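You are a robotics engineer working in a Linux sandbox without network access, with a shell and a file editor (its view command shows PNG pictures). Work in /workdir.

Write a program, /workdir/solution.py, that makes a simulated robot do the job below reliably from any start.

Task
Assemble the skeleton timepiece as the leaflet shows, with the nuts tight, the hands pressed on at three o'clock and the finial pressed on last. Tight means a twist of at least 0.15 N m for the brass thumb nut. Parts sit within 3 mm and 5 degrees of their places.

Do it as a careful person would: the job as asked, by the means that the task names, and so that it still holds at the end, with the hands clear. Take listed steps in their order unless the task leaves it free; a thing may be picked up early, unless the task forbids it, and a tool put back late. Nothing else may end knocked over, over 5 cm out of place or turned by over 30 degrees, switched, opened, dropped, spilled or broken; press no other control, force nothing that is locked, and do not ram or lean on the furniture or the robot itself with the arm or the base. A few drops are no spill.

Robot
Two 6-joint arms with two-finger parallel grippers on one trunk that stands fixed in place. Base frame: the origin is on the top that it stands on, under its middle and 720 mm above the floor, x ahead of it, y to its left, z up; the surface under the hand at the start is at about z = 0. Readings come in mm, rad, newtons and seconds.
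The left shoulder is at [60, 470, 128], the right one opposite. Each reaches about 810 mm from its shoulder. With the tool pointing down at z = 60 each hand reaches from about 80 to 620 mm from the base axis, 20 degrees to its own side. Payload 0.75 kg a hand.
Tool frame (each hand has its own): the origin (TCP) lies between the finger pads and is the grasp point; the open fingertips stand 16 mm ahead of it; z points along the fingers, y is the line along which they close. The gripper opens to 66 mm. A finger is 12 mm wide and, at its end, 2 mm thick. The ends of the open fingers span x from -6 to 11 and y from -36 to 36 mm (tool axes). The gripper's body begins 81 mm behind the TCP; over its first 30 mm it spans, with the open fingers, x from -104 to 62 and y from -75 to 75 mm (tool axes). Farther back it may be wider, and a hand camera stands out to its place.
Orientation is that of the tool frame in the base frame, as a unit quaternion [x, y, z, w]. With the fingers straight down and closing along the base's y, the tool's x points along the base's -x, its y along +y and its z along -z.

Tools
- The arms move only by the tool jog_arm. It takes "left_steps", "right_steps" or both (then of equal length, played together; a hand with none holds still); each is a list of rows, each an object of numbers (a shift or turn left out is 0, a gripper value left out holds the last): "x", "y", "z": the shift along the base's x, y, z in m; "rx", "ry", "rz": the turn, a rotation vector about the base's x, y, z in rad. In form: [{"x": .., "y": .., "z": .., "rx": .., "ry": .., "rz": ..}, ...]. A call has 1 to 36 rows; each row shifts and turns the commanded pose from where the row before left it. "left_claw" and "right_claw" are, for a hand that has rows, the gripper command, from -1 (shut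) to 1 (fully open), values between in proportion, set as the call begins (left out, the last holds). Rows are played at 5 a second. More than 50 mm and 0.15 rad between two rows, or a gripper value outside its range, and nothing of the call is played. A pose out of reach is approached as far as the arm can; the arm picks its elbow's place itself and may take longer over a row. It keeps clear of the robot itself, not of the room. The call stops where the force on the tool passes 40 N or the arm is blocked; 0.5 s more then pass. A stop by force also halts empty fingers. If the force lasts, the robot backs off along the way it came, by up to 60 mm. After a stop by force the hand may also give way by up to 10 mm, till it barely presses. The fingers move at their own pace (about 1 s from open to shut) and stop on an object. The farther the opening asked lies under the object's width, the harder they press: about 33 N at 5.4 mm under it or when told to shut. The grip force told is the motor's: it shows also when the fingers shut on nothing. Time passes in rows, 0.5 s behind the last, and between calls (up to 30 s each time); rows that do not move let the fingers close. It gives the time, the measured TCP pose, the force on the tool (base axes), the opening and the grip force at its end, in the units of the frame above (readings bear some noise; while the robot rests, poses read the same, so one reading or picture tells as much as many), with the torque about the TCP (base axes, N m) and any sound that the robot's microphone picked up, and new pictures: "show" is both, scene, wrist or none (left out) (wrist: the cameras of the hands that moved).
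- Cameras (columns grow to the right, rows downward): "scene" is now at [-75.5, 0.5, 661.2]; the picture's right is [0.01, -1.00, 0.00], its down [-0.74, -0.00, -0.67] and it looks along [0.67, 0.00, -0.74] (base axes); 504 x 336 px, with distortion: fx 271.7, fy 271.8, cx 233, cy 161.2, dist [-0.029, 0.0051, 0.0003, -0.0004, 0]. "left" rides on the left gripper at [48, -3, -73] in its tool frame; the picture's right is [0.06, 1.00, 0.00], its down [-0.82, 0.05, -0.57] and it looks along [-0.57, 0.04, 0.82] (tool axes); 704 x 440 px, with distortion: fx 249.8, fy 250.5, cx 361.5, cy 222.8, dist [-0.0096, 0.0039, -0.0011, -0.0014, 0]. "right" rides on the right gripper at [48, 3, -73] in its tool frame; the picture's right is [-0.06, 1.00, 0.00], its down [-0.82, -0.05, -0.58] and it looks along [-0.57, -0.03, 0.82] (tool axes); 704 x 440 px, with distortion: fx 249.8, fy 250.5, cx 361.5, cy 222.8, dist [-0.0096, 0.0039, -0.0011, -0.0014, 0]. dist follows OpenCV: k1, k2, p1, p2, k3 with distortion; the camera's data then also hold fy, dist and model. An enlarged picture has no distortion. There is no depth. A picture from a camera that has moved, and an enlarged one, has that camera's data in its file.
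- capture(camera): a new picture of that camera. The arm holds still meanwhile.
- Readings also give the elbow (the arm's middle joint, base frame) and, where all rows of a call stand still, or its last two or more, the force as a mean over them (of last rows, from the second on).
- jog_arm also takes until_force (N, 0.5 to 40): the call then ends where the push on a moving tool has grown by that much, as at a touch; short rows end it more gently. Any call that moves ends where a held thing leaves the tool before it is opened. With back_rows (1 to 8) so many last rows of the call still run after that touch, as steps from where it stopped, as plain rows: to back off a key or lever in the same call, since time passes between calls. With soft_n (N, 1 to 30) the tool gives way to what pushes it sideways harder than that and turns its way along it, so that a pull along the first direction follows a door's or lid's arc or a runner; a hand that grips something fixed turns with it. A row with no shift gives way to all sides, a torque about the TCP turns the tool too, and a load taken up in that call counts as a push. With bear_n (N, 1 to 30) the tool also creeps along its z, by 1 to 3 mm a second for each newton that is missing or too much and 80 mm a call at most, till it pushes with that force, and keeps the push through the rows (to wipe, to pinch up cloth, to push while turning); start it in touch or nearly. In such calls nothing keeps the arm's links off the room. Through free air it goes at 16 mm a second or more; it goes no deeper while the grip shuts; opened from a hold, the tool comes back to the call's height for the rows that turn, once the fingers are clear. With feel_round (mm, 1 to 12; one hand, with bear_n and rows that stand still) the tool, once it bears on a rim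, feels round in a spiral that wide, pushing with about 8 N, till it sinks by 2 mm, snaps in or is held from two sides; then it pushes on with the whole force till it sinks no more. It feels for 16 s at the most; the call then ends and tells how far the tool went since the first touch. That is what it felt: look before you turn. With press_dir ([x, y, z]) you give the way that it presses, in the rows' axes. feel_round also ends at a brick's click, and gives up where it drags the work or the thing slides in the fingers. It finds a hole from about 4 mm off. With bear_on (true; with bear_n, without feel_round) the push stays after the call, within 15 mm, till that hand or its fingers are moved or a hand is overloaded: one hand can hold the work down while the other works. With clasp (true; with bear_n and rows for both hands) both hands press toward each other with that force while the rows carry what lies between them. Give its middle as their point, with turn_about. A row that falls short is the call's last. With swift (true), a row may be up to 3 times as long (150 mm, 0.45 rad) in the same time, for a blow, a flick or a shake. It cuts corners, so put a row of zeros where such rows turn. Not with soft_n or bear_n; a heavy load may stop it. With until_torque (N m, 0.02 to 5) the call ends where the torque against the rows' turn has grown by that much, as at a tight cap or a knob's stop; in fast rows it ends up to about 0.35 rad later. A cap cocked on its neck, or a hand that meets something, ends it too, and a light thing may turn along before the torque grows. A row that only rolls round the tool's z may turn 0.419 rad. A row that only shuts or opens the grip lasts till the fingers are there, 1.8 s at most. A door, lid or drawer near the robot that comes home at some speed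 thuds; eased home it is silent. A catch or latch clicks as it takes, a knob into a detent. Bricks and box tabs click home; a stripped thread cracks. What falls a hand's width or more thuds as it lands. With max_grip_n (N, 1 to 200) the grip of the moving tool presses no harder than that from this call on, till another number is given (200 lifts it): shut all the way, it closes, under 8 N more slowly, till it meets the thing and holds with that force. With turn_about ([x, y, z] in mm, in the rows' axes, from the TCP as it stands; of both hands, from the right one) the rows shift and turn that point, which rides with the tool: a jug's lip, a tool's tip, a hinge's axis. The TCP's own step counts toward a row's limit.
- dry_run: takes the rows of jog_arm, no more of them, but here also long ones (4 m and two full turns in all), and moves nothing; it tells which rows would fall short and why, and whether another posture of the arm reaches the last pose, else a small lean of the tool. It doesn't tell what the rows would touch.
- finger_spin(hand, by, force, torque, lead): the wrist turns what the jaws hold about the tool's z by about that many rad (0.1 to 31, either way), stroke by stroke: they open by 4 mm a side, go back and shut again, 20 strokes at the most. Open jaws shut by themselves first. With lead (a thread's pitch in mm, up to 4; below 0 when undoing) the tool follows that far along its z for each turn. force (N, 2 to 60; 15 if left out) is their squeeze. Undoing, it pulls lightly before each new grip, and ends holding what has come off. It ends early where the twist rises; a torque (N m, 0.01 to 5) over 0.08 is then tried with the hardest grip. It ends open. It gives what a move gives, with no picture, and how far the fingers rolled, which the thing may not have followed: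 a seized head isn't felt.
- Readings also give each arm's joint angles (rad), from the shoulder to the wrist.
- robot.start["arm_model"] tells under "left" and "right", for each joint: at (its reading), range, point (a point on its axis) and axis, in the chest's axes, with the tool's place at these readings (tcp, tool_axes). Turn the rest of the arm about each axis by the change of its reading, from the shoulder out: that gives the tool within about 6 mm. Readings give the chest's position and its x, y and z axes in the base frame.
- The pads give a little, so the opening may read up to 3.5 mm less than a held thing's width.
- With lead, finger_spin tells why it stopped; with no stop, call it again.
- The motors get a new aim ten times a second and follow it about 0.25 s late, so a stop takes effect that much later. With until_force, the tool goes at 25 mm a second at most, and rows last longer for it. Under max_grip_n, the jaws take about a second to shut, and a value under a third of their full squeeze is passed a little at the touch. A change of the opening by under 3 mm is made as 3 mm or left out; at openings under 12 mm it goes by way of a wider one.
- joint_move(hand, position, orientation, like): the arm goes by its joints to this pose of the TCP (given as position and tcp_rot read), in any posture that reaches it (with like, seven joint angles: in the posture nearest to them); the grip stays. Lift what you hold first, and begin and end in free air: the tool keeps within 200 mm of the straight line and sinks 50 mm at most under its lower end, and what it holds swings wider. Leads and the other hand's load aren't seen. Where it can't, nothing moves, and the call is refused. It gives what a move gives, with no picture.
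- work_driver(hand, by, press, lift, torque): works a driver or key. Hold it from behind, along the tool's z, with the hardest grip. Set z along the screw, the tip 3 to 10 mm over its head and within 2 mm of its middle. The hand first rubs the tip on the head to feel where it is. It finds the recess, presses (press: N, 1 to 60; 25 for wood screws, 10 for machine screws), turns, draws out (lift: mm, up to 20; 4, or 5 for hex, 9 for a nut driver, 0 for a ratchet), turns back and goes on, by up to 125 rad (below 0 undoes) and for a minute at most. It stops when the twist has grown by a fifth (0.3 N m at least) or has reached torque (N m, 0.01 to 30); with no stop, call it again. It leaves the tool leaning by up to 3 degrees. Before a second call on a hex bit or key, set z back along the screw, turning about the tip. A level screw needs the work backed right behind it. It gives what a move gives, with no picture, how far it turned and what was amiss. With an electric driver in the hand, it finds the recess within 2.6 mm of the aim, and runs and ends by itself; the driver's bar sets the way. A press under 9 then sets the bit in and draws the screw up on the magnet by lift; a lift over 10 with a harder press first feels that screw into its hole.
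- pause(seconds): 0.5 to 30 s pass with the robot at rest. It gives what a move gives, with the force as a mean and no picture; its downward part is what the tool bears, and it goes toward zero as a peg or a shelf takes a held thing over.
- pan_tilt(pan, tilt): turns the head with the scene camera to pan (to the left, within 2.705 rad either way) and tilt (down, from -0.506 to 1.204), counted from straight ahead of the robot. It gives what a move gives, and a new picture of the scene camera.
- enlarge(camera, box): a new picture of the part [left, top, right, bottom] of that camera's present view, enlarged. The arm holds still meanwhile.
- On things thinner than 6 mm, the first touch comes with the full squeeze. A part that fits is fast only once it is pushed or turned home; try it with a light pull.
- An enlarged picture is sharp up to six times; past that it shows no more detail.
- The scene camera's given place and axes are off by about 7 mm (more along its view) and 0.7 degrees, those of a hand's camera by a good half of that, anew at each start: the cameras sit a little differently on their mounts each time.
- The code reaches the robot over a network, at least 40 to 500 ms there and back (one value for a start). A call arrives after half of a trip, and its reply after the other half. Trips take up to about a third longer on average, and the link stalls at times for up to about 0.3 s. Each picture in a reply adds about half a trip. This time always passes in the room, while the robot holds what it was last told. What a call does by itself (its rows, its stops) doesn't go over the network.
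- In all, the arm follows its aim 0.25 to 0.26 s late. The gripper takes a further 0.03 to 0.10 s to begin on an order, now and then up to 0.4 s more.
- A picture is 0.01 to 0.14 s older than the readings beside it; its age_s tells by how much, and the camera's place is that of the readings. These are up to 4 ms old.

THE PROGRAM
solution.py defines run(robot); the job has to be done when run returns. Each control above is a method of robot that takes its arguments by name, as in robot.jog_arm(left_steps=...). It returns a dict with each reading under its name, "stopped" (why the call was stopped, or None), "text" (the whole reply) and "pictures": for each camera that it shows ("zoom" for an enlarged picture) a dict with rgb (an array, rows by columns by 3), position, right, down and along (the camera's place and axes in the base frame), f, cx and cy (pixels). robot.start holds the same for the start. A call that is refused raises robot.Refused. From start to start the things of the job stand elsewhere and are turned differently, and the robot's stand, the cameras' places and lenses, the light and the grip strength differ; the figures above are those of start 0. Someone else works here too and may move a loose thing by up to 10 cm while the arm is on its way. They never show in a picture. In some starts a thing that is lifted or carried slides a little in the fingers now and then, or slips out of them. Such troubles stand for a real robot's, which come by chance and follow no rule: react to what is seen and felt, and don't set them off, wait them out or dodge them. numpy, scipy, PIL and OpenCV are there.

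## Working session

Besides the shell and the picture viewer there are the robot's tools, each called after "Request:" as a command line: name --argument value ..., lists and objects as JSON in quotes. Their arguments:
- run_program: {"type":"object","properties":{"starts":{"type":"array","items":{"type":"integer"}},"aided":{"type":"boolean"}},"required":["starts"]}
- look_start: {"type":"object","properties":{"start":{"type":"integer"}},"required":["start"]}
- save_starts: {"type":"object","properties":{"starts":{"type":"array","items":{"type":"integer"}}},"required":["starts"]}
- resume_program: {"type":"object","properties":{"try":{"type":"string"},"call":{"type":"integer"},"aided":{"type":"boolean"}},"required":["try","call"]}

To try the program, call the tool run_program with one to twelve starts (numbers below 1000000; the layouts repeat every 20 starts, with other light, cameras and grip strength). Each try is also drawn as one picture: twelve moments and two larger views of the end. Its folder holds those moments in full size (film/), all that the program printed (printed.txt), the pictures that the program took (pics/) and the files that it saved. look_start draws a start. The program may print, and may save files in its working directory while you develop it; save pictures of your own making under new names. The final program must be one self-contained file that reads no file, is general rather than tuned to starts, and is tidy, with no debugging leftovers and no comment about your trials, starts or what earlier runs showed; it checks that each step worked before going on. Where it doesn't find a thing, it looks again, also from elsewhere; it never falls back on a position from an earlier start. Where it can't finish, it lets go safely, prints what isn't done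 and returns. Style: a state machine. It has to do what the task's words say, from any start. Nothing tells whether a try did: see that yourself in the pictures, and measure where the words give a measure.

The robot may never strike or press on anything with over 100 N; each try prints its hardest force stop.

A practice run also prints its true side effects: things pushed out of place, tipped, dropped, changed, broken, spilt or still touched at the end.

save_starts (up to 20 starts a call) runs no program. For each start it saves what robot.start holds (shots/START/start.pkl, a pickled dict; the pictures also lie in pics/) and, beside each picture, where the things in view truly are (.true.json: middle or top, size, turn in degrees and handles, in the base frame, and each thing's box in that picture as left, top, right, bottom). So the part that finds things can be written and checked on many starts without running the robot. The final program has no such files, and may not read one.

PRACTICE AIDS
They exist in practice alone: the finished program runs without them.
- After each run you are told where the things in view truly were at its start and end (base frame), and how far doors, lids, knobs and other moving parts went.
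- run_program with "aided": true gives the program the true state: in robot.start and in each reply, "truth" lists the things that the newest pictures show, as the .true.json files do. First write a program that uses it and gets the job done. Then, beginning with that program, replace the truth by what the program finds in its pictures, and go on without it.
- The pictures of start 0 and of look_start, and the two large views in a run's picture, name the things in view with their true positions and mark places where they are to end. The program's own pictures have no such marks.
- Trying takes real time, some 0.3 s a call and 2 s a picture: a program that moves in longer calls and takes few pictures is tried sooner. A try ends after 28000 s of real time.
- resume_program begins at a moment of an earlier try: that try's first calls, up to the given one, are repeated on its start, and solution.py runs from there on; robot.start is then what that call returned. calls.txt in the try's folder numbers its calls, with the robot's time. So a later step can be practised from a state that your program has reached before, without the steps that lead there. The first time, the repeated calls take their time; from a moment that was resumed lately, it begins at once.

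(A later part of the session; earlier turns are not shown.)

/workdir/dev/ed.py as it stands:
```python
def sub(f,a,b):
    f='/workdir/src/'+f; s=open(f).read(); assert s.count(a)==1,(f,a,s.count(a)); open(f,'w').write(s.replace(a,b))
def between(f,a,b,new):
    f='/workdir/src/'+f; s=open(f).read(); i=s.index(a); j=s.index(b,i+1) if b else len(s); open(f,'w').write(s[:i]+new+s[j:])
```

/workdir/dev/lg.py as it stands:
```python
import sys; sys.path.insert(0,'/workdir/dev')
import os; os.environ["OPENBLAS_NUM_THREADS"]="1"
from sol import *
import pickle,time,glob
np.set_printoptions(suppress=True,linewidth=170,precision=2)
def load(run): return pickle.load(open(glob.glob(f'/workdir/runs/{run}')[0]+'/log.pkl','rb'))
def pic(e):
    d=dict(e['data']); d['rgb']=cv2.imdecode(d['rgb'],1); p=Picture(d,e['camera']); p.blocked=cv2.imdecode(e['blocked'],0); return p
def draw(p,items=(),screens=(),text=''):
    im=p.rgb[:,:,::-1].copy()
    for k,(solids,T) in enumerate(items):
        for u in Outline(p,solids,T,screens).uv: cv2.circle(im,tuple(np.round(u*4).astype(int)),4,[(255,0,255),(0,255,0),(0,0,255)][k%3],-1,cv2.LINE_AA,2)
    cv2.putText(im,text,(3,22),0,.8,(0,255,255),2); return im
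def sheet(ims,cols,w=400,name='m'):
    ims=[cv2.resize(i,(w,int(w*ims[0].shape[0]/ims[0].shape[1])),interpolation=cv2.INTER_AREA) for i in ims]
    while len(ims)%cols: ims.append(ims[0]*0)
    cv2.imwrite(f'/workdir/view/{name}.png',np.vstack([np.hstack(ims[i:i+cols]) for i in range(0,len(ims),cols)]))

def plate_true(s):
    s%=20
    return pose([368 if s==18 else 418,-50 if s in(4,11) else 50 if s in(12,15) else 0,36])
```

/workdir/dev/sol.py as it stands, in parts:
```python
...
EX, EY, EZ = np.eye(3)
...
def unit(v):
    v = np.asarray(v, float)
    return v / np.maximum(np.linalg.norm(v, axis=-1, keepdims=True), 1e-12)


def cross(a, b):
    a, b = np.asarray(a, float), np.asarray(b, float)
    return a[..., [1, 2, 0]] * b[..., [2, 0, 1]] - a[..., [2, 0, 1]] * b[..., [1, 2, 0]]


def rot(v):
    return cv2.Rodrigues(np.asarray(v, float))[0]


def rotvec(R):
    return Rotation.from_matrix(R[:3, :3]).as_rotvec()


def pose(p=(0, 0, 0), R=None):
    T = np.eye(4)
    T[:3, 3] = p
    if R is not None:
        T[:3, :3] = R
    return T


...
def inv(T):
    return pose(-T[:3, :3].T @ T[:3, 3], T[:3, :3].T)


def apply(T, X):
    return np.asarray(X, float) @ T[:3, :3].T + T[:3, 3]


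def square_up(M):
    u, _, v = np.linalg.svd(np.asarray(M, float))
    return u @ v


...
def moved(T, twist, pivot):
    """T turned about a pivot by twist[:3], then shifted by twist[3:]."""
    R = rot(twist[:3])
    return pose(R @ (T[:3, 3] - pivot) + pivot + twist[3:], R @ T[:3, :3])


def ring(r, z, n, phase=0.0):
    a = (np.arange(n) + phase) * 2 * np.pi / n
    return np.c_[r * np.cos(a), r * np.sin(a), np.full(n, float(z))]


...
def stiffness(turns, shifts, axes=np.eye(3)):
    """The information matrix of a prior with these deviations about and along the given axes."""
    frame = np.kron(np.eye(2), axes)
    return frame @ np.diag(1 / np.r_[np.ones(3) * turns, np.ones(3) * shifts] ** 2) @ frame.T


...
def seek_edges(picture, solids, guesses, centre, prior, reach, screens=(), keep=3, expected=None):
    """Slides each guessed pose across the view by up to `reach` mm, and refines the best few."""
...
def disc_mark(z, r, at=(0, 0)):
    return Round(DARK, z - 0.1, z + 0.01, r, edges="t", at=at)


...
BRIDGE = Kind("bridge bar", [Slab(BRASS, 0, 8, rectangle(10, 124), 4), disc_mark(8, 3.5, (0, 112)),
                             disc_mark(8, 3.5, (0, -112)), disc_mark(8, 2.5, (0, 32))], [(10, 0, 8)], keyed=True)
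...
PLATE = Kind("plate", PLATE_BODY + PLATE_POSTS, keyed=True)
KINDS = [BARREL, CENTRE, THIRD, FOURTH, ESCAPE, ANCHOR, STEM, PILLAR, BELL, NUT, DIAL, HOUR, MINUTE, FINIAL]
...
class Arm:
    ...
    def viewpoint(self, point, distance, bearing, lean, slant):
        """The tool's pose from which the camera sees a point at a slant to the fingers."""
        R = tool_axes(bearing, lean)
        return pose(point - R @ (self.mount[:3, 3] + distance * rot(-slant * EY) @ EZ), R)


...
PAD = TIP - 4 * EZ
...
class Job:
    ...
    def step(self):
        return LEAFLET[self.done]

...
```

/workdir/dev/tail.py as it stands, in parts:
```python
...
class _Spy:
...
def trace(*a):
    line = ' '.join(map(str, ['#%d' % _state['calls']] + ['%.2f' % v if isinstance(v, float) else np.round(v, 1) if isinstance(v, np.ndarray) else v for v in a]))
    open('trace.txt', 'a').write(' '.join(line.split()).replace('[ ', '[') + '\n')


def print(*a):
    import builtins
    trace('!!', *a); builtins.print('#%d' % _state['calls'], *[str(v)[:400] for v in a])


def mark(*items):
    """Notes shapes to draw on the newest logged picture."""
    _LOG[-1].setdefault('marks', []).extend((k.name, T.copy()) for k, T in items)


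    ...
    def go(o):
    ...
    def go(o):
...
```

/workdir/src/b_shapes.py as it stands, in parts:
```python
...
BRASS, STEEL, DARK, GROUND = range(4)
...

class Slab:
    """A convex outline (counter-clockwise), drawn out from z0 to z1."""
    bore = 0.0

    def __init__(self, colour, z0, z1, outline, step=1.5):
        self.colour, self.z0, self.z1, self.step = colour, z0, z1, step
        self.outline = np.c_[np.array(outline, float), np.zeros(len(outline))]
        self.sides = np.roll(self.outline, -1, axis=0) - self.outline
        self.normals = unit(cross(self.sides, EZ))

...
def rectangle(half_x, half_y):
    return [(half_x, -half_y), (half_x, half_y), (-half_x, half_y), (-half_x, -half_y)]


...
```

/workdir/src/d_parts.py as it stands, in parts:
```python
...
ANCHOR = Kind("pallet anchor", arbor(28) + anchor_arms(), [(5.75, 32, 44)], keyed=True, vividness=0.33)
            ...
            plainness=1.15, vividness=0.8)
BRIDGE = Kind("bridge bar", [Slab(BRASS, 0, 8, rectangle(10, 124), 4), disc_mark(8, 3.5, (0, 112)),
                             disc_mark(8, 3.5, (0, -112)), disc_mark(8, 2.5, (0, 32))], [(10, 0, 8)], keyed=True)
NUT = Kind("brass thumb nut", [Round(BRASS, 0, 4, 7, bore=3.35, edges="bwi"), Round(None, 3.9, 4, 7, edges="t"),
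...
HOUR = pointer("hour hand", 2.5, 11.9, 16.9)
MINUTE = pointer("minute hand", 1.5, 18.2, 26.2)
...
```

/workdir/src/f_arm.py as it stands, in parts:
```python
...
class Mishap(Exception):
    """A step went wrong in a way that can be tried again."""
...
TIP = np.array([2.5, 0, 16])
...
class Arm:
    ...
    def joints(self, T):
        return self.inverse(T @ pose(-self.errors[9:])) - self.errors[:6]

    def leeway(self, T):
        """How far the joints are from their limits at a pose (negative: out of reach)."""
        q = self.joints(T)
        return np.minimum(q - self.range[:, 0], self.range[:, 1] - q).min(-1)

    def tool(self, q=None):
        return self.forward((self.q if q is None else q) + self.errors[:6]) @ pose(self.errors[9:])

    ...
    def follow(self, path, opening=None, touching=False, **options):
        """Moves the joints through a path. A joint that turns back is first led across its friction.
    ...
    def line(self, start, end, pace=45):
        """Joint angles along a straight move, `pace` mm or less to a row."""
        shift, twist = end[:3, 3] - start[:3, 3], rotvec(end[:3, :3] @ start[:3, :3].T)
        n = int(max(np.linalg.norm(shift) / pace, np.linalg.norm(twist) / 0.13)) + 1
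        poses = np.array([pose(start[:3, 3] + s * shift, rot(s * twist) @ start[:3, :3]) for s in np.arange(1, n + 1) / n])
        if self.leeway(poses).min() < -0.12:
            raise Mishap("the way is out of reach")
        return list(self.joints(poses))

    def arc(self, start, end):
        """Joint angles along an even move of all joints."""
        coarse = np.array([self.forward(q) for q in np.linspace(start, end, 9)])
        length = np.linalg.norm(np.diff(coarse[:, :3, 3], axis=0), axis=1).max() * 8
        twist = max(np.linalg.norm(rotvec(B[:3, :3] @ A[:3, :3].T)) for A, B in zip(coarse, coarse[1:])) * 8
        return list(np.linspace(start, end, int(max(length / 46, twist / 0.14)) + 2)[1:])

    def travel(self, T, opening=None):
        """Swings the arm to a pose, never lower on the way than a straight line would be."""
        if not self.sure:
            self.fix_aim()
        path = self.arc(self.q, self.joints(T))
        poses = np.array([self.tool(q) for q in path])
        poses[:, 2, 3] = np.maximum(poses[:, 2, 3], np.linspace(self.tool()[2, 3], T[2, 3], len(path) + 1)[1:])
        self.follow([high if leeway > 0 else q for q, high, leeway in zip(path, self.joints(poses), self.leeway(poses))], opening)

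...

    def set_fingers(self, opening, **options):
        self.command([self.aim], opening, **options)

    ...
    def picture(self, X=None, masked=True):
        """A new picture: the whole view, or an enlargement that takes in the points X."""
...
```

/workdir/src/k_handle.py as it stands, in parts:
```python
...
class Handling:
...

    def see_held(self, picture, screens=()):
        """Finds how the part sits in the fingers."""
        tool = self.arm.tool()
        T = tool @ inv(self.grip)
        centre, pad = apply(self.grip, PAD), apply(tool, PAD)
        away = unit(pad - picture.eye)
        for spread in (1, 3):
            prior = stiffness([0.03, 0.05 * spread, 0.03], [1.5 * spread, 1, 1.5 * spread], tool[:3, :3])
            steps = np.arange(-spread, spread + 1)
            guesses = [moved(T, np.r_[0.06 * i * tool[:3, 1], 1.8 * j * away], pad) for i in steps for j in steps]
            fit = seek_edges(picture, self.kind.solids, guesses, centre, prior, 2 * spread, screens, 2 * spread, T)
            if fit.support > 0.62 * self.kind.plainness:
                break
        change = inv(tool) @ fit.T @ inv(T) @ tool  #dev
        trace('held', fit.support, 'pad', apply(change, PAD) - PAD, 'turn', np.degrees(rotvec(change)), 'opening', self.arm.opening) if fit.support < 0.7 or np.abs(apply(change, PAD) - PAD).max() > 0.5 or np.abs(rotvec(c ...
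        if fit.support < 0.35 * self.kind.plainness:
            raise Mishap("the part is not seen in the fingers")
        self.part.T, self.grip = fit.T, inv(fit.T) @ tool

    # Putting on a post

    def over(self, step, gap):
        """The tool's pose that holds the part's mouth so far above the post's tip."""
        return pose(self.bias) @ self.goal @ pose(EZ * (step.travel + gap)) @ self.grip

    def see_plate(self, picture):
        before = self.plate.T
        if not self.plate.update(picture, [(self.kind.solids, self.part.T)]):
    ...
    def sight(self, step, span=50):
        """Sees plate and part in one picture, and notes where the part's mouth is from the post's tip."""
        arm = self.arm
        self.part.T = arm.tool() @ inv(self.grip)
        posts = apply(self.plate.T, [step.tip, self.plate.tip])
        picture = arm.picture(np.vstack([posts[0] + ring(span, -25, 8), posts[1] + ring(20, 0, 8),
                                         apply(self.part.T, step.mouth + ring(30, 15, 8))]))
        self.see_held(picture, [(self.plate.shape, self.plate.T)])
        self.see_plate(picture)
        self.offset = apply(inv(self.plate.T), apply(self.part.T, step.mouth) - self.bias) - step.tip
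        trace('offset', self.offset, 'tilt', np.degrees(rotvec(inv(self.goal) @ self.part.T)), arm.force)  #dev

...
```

View /workdir/view/m.png

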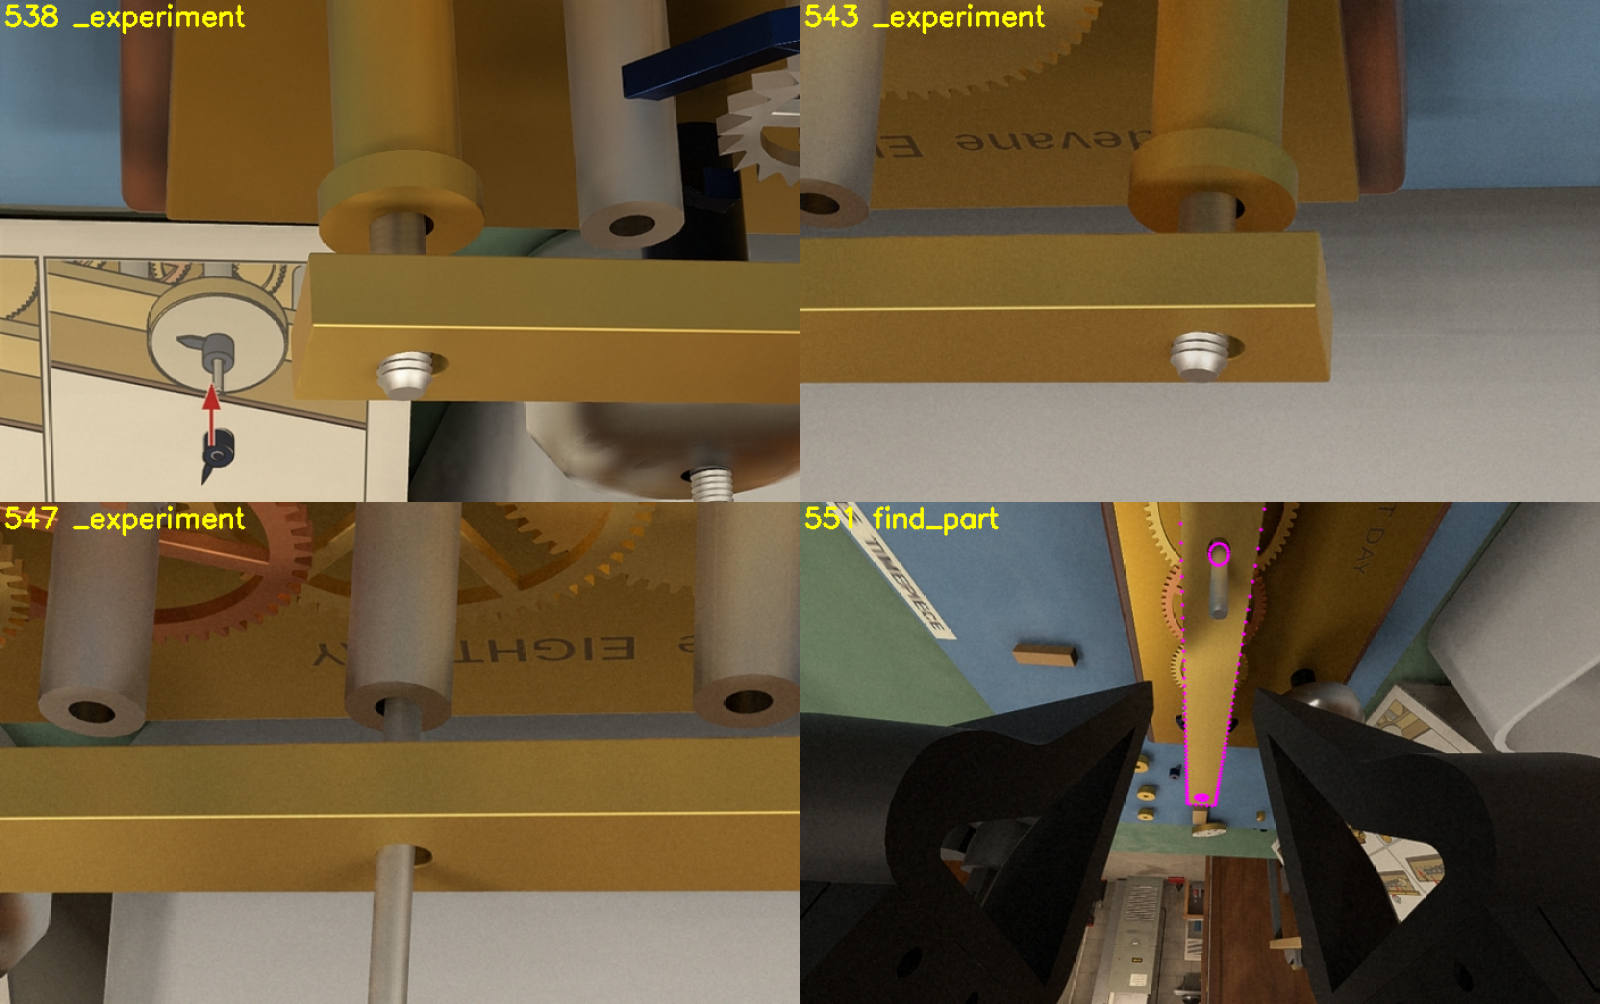

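```bash
cd /workdir
for s in 3 6 7 13; do echo "--- $s"; awk '/==/{p=0} /== pallet/{p=1} p' runs/024_start$s/trace.txt | grep -v " plate\|find" | cut -c1-130 | tail -9; done; cd dev; python - <<'E'
from lg import *
for r in ('024_start7','024_start13'):
    L=load(r); prev=None
    for e in L:
        for t in e['truth'] or []:
            if t['name']=='pallet anchor':
                v=(t['centre'],t['yaw'],t['tilt'])
                if v!=prev and t['centre'][2]<75: print(r,e['call'],e['tag'],v)
                prev=v
E
```

```text
--- 3
#323 held 0.62 pad [0.4 -0. 0.5] turn [1.4 -0.7 2.3] opening 9.80
#323 offset [-1. -2.7 8. ] tilt [0.4 0.6 -7.2] [7.6 -13.3 0.3]
#325 offset [1. 0.5 16.3] tilt [0.4 0.4 -2.1] [8.6 -11.5 -0.5]
#327 offset [0.6 1.4 7.2] tilt [0.8 0.8 -2.1] [-2.7 2.5 1.6]
#329 offset [-0.5 1. 7.4] tilt [0.7 1. -2.1] [-0.1 -1.2 -2.8]
#331 offset [0.1 -0.4 9.5] tilt [0. 0.6 -2. ] [7.2 -11. -1.1]
#333 offset [-0.3 -0.2 -4.9] tilt [0.6 1.1 -1.7] [-0.7 0.1 2.3]
#335 offset [0.4 -0.6 -37.9] tilt [-0.2 0.1 -0.3] [8.8 -11.8 0.2]
#338 check 0.87 [-0. 0.6 0.6] [-0.3 0.2 -0.2]
--- 6
#298 held 0.80 pad [-1.9 0.1 0.1] turn [1. -0.5 -0.6] opening 10.40
#301 offset [4.4 -3.3 33.3] tilt [-0.5 -1. -0.1] [13.3 -17. 3.1]
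#303 offset [-2.3 2.8 1. ] tilt [0.3 0.5 -0.3] [11.5 -17.1 0.9]
#305 offset [-3.7 4.3 3.3] tilt [0.6 0.7 -0.7] [-0.3 0.5 -5.6]
#307 offset [0.7 -0.3 6.5] tilt [-0.7 -0.1 0.1] [3.9 -4.3 -1.6]
#309 offset [0.4 -0.1 5. ] tilt [-0.7 0.1 0.2] [9.8 -13.2 1.7]
#311 offset [-0.6 1. -7.5] tilt [-0.4 0.4 0. ] [-8.5 9.5 -1.7]
#313 offset [0.1 -0.9 -35. ] tilt [-1.2 -0. -0.2] [1.2 -1.7 4.3]
#316 check 0.88 [-0.2 -0.3 0.6] [-0.5 0.2 -0.4]
--- 7
#353 held 0.52 pad [-0.1 0.1 0.2] turn [-0. 0.2 -0.3] opening 9.80
#353 offset [-0.7 0.8 7.3] tilt [-0.9 -0.2 0. ] [5.7 -7.2 -3. ]
#355 held 0.53 pad [-0.2 -0. 0.5] turn [0.1 0.6 0. ] opening 9.80
#355 offset [-0.5 0.3 4.2] tilt [-0.7 0.1 0.3] [-1.8 3.2 1.8]
#357 held 0.52 pad [-0.1 -0.1 0. ] turn [-0.1 -1.2 0.4] opening 9.80
#357 offset [-0.9 0.5 -10.3] tilt [-0.5 0. -0.5] [-3.5 5. 0.3]
#359 held 0.69 pad [-0.6 0.3 3.6] turn [1.1 -1.7 3.1] opening 9.80
#359 offset [1.8 -4.2 -41.4] tilt [-1.5 -1.3 -3.5] [0.9 -1.5 3.9]
#362 check 0.85 [0. -0.8 0.3] [-0.2 -0.3 -6.3]
--- 13
#335 offset [-0.3 2.1 6.9] tilt [0.3 0.1 0.3] [1.5 -2.1 -2.2]
#337 offset [-0.2 0.3 7.9] tilt [-0.1 -0.1 -0.1] [1.5 -3.1 -1.3]
#339 offset [-0.5 0.6 -3.5] tilt [0.4 0.3 -0.5] [-5.5 7.6 0.4]
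#339 stir
#341 held 0.44 pad [-1.6 0. -0.1] turn [0.6 3.6 0.9] opening 9.90
#341 offset [-0.5 0.7 -6.3] tilt [4.1 1.3 -1.6] [-0.3 0.5 0.3]
#343 held 0.44 pad [-1. 1.8 5.5] turn [0.1 4.4 1.8] opening 9.90
#343 offset [3.3 -1.4 -39.2] tilt [3.7 0.4 -1.6] [6.6 -11.7 0.6]
#346 check 0.88 [-0.1 0.1 1.4] [1.1 1.1 -7.3]
024_start7 6 find_mount ([331.0, 197.0, 32.0], -90.0, 0)
024_start7 359 sight ([397.0, -73.0, 58.0], -97.0, 2)
024_start7 362 check_seat ([397.0, -74.0, 58.0], -97.0, 0)
024_start13 6 find_mount ([340.0, 202.0, 32.0], 54.0, 0)
024_start13 343 sight ([397.0, -74.0, 61.0], -98.0, 0)
024_start13 346 check_seat ([397.0, -73.0, 60.0], -97.0, 2)
```

```bash
cd /workdir; for s in 7 13; do echo "--- $s"; awk '/==/{p=0} /== pallet/{p=1} p' runs/024_start$s/trace.txt | grep -v " plate" | cut -c1-130 | head -9; done; cd dev; python - <<'E'
from lg import *
B={k.name:k for k in KINDS+[BRIDGE,PLATE]}
ims=[]
for r,calls in (('024_start7',(341,343,357,359)),('024_start13',(326,329,339,343))):
    L=load(r)
    for c in calls:
        e=min(L,key=lambda e:abs(e['call']-c)); p=pic(e); M=e.get('marks',[])
        ims.append(draw(p,[(B[n].solids,T) for n,T in M if n!='plate'],text=f"{e['call']} {e['tag']}"))
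sheet(ims,3,630)
E
```

```text
--- 7
#291 == pallet anchor left final cost 5.35 pitch 30 h 40.50
#295 find 0.82 [332.7 191.4 11. ] [-0.3 -0.5 1.6] 0.08
#297 find 0.82 [332.9 191.7 10.9] [0.2 0.2 -0.1] 0.08
#306 shut 10.00 11.50 [1.1 0.3 -0.4] [1.4 -0.6 -0.2]
#308 held 0.48 pad [0.8 0.3 0.5] turn [-1. -0.1 0.2] opening 10.00
#311 held 0.52 pad [-0.6 0.1 1.1] turn [0.6 0.7 -0.3] opening 10.00
#311 offset [7.3 -9.3 37.7] tilt [-0.9 0.3 0.5] [7.9 -9.9 2.1]
#313 held 0.39 pad [-2.1 0. -0.7] turn [-0. 4.3 0.3] opening 10.00
#313 offset [-0.6 -1.3 1.8] tilt [4.3 1. -0.6] [9.7 -13. 0.4]
--- 13
#317 == pallet anchor left final cost 5.43 pitch 30 h 40.50
#320 find 0.85 [339.3 212.5 9.8] [-0.5 0.8 0.1] 0.29
#322 find 0.82 [339.2 212.8 9.9] [-0. 0.4 0.1] 0.35
#326 shut 10.20 11.50 [-1.1 -1.6 -0.6] [0.8 -0.2 0.4]
#328 held 0.80 pad [1.9 0.1 -0.3] turn [-0.2 0.5 0.5] opening 10.00
#331 offset [-1.5 -0.9 16.2] tilt [0.8 0.5 -0.4] [10.9 -17. 1.6]
#333 held 0.86 pad [0.1 -0. -0.7] turn [-0.1 -0.3 0.1] opening 10.00
#333 offset [0.1 -0.7 8.9] tilt [-0.3 -0.3 -0.5] [9.5 -15. -0.3]
#335 offset [-0.3 2.1 6.9] tilt [0.3 0.1 0.3] [1.5 -2.1 -2.2]
```

View /workdir/view/m.png

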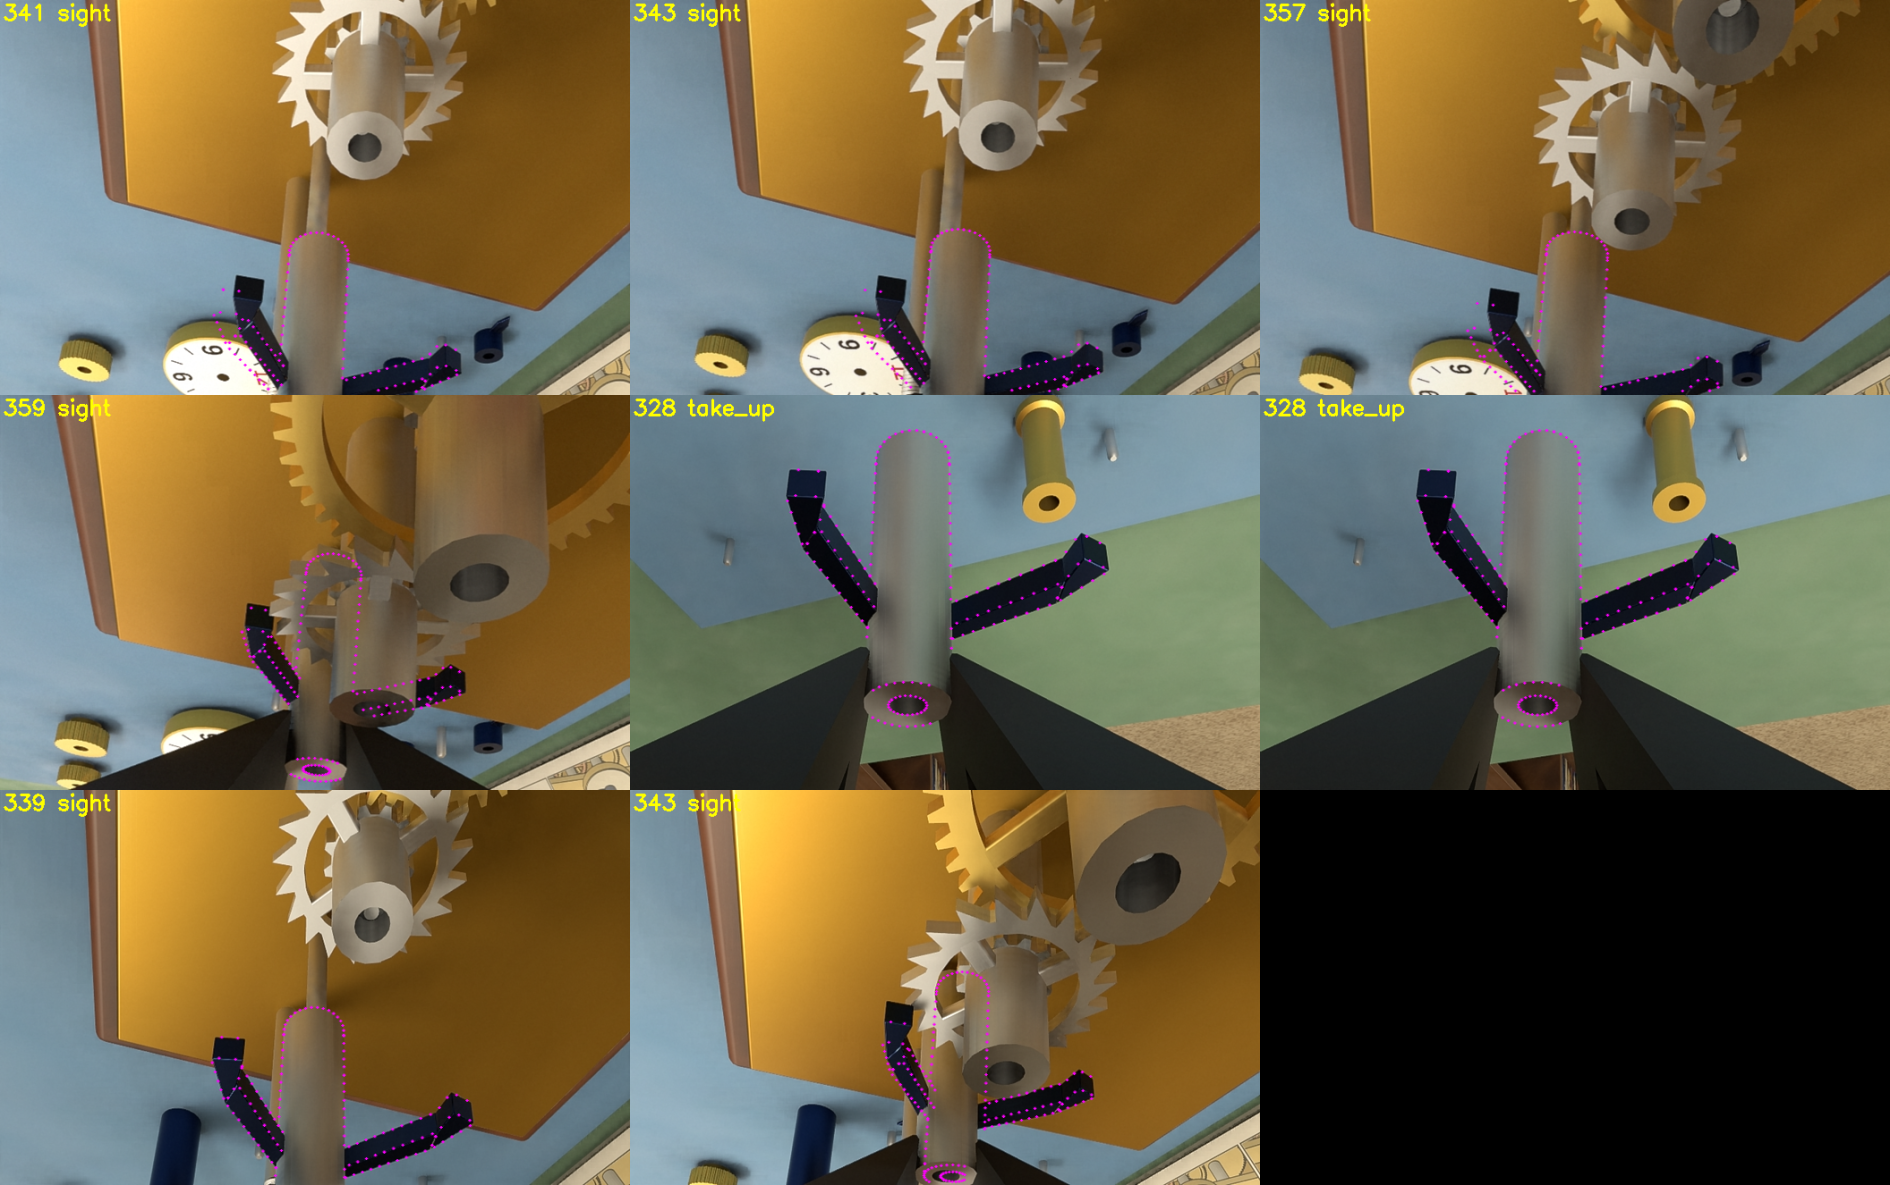

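```bash
cd /workdir; tail -12 runs/024_start4/trace.txt | cut -c1-150; cd dev; python - <<'E'
from lg import *
ims=[]
for r in ('024_start3','024_start6','024_start7'):
    L=load(r)
    E=[e for e in L if any(n=='bridge bar' for n,_ in e.get('marks',[]))]
    for e in E[2:7:2]:
        p=pic(e); T=[T for n,T in e['marks'] if n=='bridge bar'][0]
        out=[]
        for y,rs in (32,np.arange(2.2,3.6,.1)),(-112,np.arange(3.2,4.4,.1)):
            best=max(((f.support*(f.count*1.0+5)/max(f.count,1),rr,apply(inv(T),f.T[:3,3])) for rr in rs for f in [seek_edges(p,[disc_mark(8,rr,(0,y))],[T],np.array([0,y,8.]),stiffness(.001,[3,3,.01]),3)]),key=lambda a:a[0])
            out.append(best)
        print(r,e['call'],e['tag'],[(round(a,2),round(b,2),c) for a,b,c in out])
        ims.append(draw(p,[(BRIDGE.solids,T)],text=str(e['call'])))
sheet(ims[:6],3,630)
E
```

```text
#148 shut 10.30 11.50 [-0.4 0.1 0.6] [-11.6 3.3 0.5]
#148 !! mainspring barrel, pick: the way is out of reach
#148 !! mainspring barrel, recover: the way is out of reach
#148 !! mainspring barrel, recover: the way is out of reach
#148 !! mainspring barrel, recover: the way is out of reach
#148 !! mainspring barrel, recover: the way is out of reach
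#148 !! mainspring barrel, recover: the way is out of reach
#148 !! mainspring barrel, recover: the way is out of reach
#148 !! mainspring barrel, recover: the way is out of reach
#148 !! mainspring barrel, recover: the way is out of reach
#152 !! not done: mainspring barrel, center wheel, third wheel, fourth wheel, escape wheel, pallet anchor, bell stem, brass pillar, brass pillar, stee
#152 !! calls 152 pictures 69 robot time 278.10 wall 425 cpu 109
024_start3 489 take_up [(0.83, np.float64(3.1), array([-0.2 ,  1.23, -0.7 ])), (0.99, np.float64(3.4), array([ 0.05,  0.05, -0.  ]))]
024_start3 494 sight [(0.77, np.float64(3.1), array([-0.08,  0.27, -0.27])), (0.0, np.float64(3.2), array([0., 0., 0.]))]
024_start3 498 sight [(0.84, np.float64(3.2), array([-0.02,  0.82, -0.55])), (0.0, np.float64(3.2), array([ 0., -0., -0.]))]
024_start6 480 take_up [(0.91, np.float64(3.1), array([ 0.06, -0.6 ,  0.17])), (0.99, np.float64(3.3), array([ 0.03, -0.07,  0.  ]))]
024_start6 485 sight [(0.8, np.float64(3.1), array([ 0.05, -1.12,  0.46])), (0.0, np.float64(3.2), array([ 0.,  0., -0.]))]
024_start6 489 sight [(0.79, np.float64(3.2), array([ 0.03, -0.61,  0.24])), (0.0, np.float64(3.2), array([ 0.,  0., -0.]))]
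024_start7 503 take_up [(0.85, np.float64(3.3), array([-0.05,  0.38, -0.54])), (0.99, np.float64(3.3), array([-0.04,  0.07, -0.  ]))]
024_start7 508 sight [(0.82, np.float64(3.0), array([ 0.07, -0.5 ,  0.19])), (0.0, np.float64(3.2), array([-0.,  0.,  0.]))]
024_start7 512 sight [(0.82, np.float64(3.0), array([ 0.01, -0.45,  0.19])), (0.0, np.float64(3.2), array([ 0., -0.,  0.]))]
```

View /workdir/view/m.png

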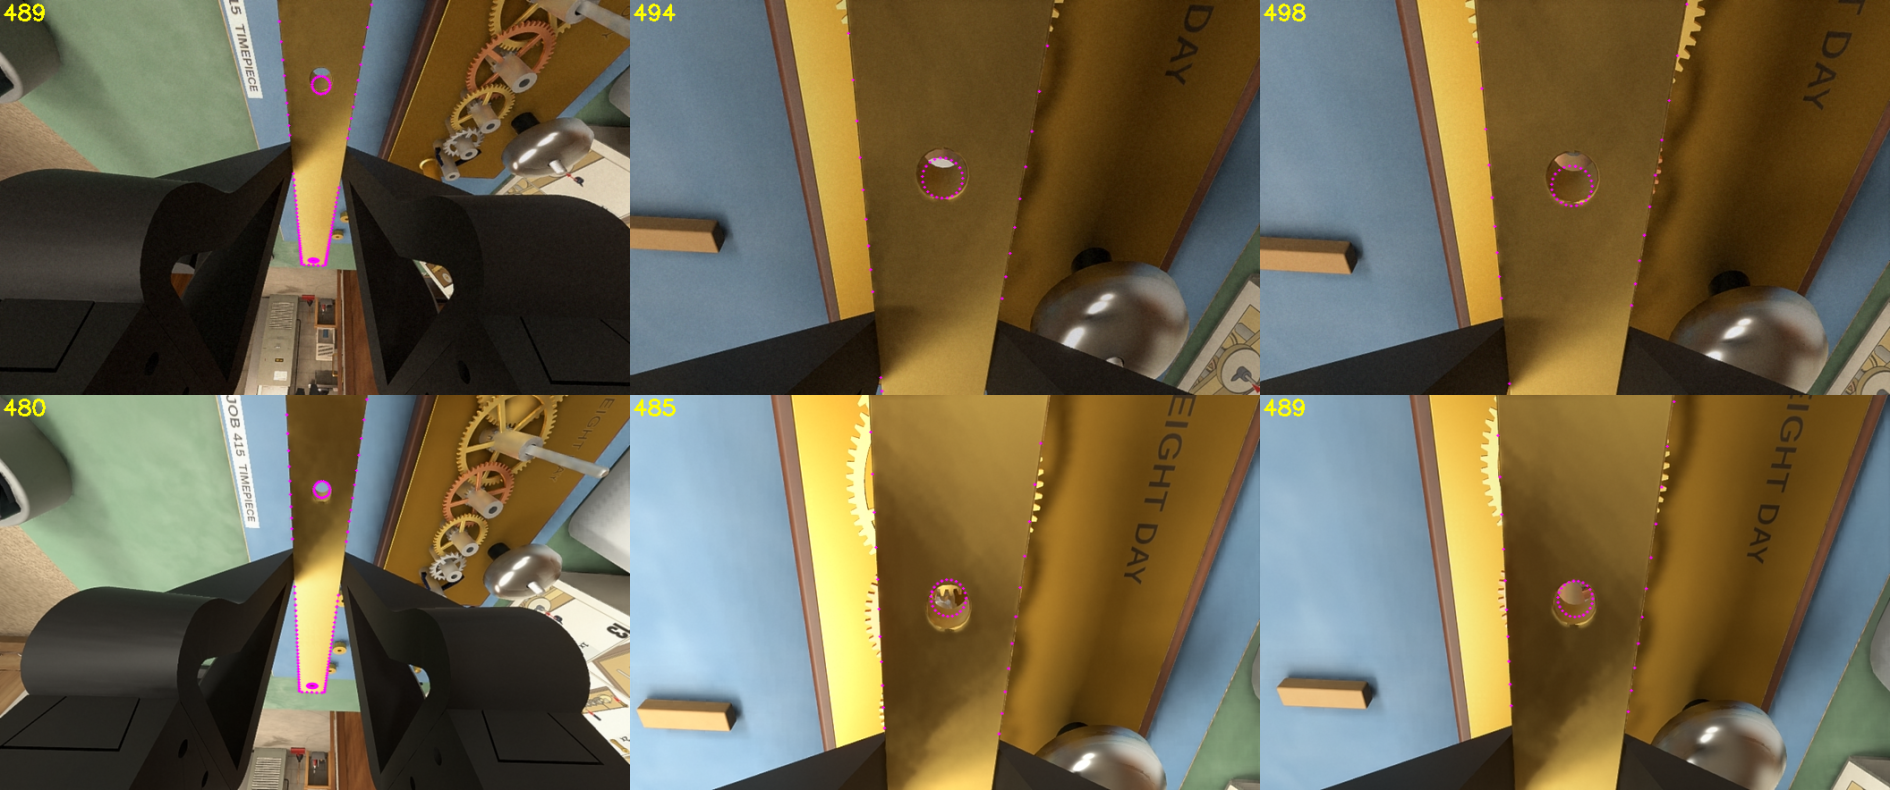

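```bash
cd /workdir/dev && python - <<'E'
from ed import *
sub('b_shapes.py','''class Slab:
''','''class Hole(Round):
    """A bore through another solid: its upper rim, and as much of its lower rim as shows through it."""

    def edges(self, eye):
        top, bottom = (ring(self.r0, z, 28, 0.3) for z in (self.z1, self.z0))
        tangents, eye = unit(cross(EZ, top)), eye - self.at
        bottom = bottom + (eye - bottom) * (self.z1 - self.z0) / max(eye[2] - self.z0, 1)
        shown = np.hypot(bottom[:, 0], bottom[:, 1]) < self.r0 - 0.3
        return [(top + self.at, tangents), (bottom[shown] + self.at, tangents[shown])]


class Slab:
''')
sub('d_parts.py','''[Slab(BRASS, 0, 8, rectangle(10, 124), 4), disc_mark(8, 3.5, (0, 112)),
                             disc_mark(8, 3.5, (0, -112)), disc_mark(8, 2.5, (0, 32))], [(10, 0, 8)], keyed=True)''',
'''[Slab(BRASS, 0, 8, rectangle(10, 124), 3)]
              + [Hole(None, 0, 8, r, at=(0, y)) for r, y in ((3.4, 112), (3.1, 32), (3.4, -112))], [(10, 0, 8)], keyed=True)''')

# reach
sub('f_arm.py','''    def tool(self, q=None):''','''    def reachable(self, T):
        """The pose itself or, if that is out of reach, the nearest one with the hand leaning about its fingertips."""
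        if self.leeway(T) > 0:
            return T
        tip = apply(T, TIP)
        across = unit(cross(EZ, tip - self.shoulder))
        poses = np.array([moved(T, np.r_[across * lean, 0, 0, 0], tip) for lean in sorted(np.arange(-0.7, 0.7, 0.02), key=abs)])
        able = self.leeway(poses) > 0
        if not able.any():
            raise Mishap("the way is out of reach")
        return poses[able.argmax()]

    def tool(self, q=None):''')
sub('f_arm.py','''        poses = np.array([pose(start[:3, 3] + s * shift, rot(s * twist) @ start[:3, :3]) for s in np.arange(1, n + 1) / n])
        if self.leeway(poses).min() < -0.12:
            raise Mishap("the way is out of reach")
        return list(self.joints(poses))
''','''        poses = [pose(start[:3, 3] + s * shift, rot(s * twist) @ start[:3, :3]) for s in np.arange(1, n + 1) / n]
        return [self.joints(self.reachable(T)) for T in poses]
''')
sub('f_arm.py','''        path = self.arc(self.q, self.joints(T))
''','''        path = self.arc(self.q, self.joints(self.reachable(T)))
''')
sub('f_arm.py','''    def set_fingers(''','''    def wiggle(self, radius):
        """Works the whole hand round a small level circle."""
        shifts = np.vstack([ring(radius, 0, 8), ring(radius, 0, 8)[:2], np.zeros((2, 3))])
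        self.follow([self.joints(pose(shift) @ self.tool(self.due)) for shift in shifts], touching=True)

    def relax(self):
        """Takes the strain out of the joints, so that the hand stays put when it lets go."""
        self.follow([self.q, self.q], touching=True)

    def set_fingers(''')

between('k_handle.py','    def see_held(','    # Putting on a post','''    def see_held(self, picture, screens=()):
        """Finds how the part sits in the fingers. Unless it is plainly as it was, it is sought more widely."""
        tool = self.arm.tool()
        T, pad = tool @ inv(self.grip), apply(tool, PAD)
        axis, closing, away = T[:3, 2], tool[:3, 1], unit(pad - picture.eye)
        axes, rolls, fits = square_up(np.c_[cross(closing, axis), closing, axis]), self.kind in (ANCHOR, HOUR, MINUTE), []
        for spread in (1, 3):
            prior = stiffness([0.03, 0.05 * spread, 0.04 * spread ** rolls], [1.5 * spread, 1, 1.5 * spread], axes)
            steps = np.arange(-spread, spread + 1)
            guesses = [moved(T, np.r_[0.06 * i * closing + 0.09 * k * axis, 1.8 * j * away], pad)
                       for i, j, k in product(steps, steps, steps if rolls else [0]) if abs(i) + abs(j) + abs(k) <= 2 * spread]
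            fit = seek_edges(picture, self.kind.solids, guesses, apply(self.grip, PAD), prior, 2 * spread, screens, 2 * spread, T)
            fits.append((fit.support - 0.04 * spread, fit))
            if fit.support > 0.72 * self.kind.plainness:
                break
        fit = max(fits, key=lambda item: item[0])[1]
        change = inv(tool) @ fit.T @ inv(T) @ tool  #dev
        trace('held', fit.support, 'pad', apply(change, PAD) - PAD, 'turn', np.degrees(rotvec(change)), 'opening', self.arm.opening) if fit.support < 0.7 or np.abs(apply(change, PAD) - PAD).max() > 0.5 or np.abs(rotvec(change)).max() > 0.02 else 0; mark((self.kind, fit.T))  #dev
        if fit.support < 0.35 * self.kind.plainness:
            raise Mishap("the part is not seen in the fingers")
        self.part.T, self.grip = fit.T, inv(fit.T) @ tool

''')
sub('k_handle.py','''        picture = arm.picture(np.vstack([posts[0] + ring(span, -25, 8), posts[1] + ring(20, 0, 8),
                                         apply(self.part.T, step.mouth + ring(30, 15, 8))]))
''','''        picture = arm.picture(np.vstack([posts[0] + ring(span, -25, 8), posts[1] + ring(20, 0, 8),
                                         apply(self.part.T, np.vstack([step.mouth + ring(30, 15, 8), self.kind.corners]))]))
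''')
E
grep -n "painted" ../src/*.py
```

```text
../src/d_parts.py:19:        self.painted = [(solid, solid.corners()) for solid in solids if solid.colour is not None]
../src/e_search.py:58:        for solid, corners in sorted(kind.painted, key=lambda item: -abs(eye[2] - (item[0].z0 + item[0].z1) / 2)):
```

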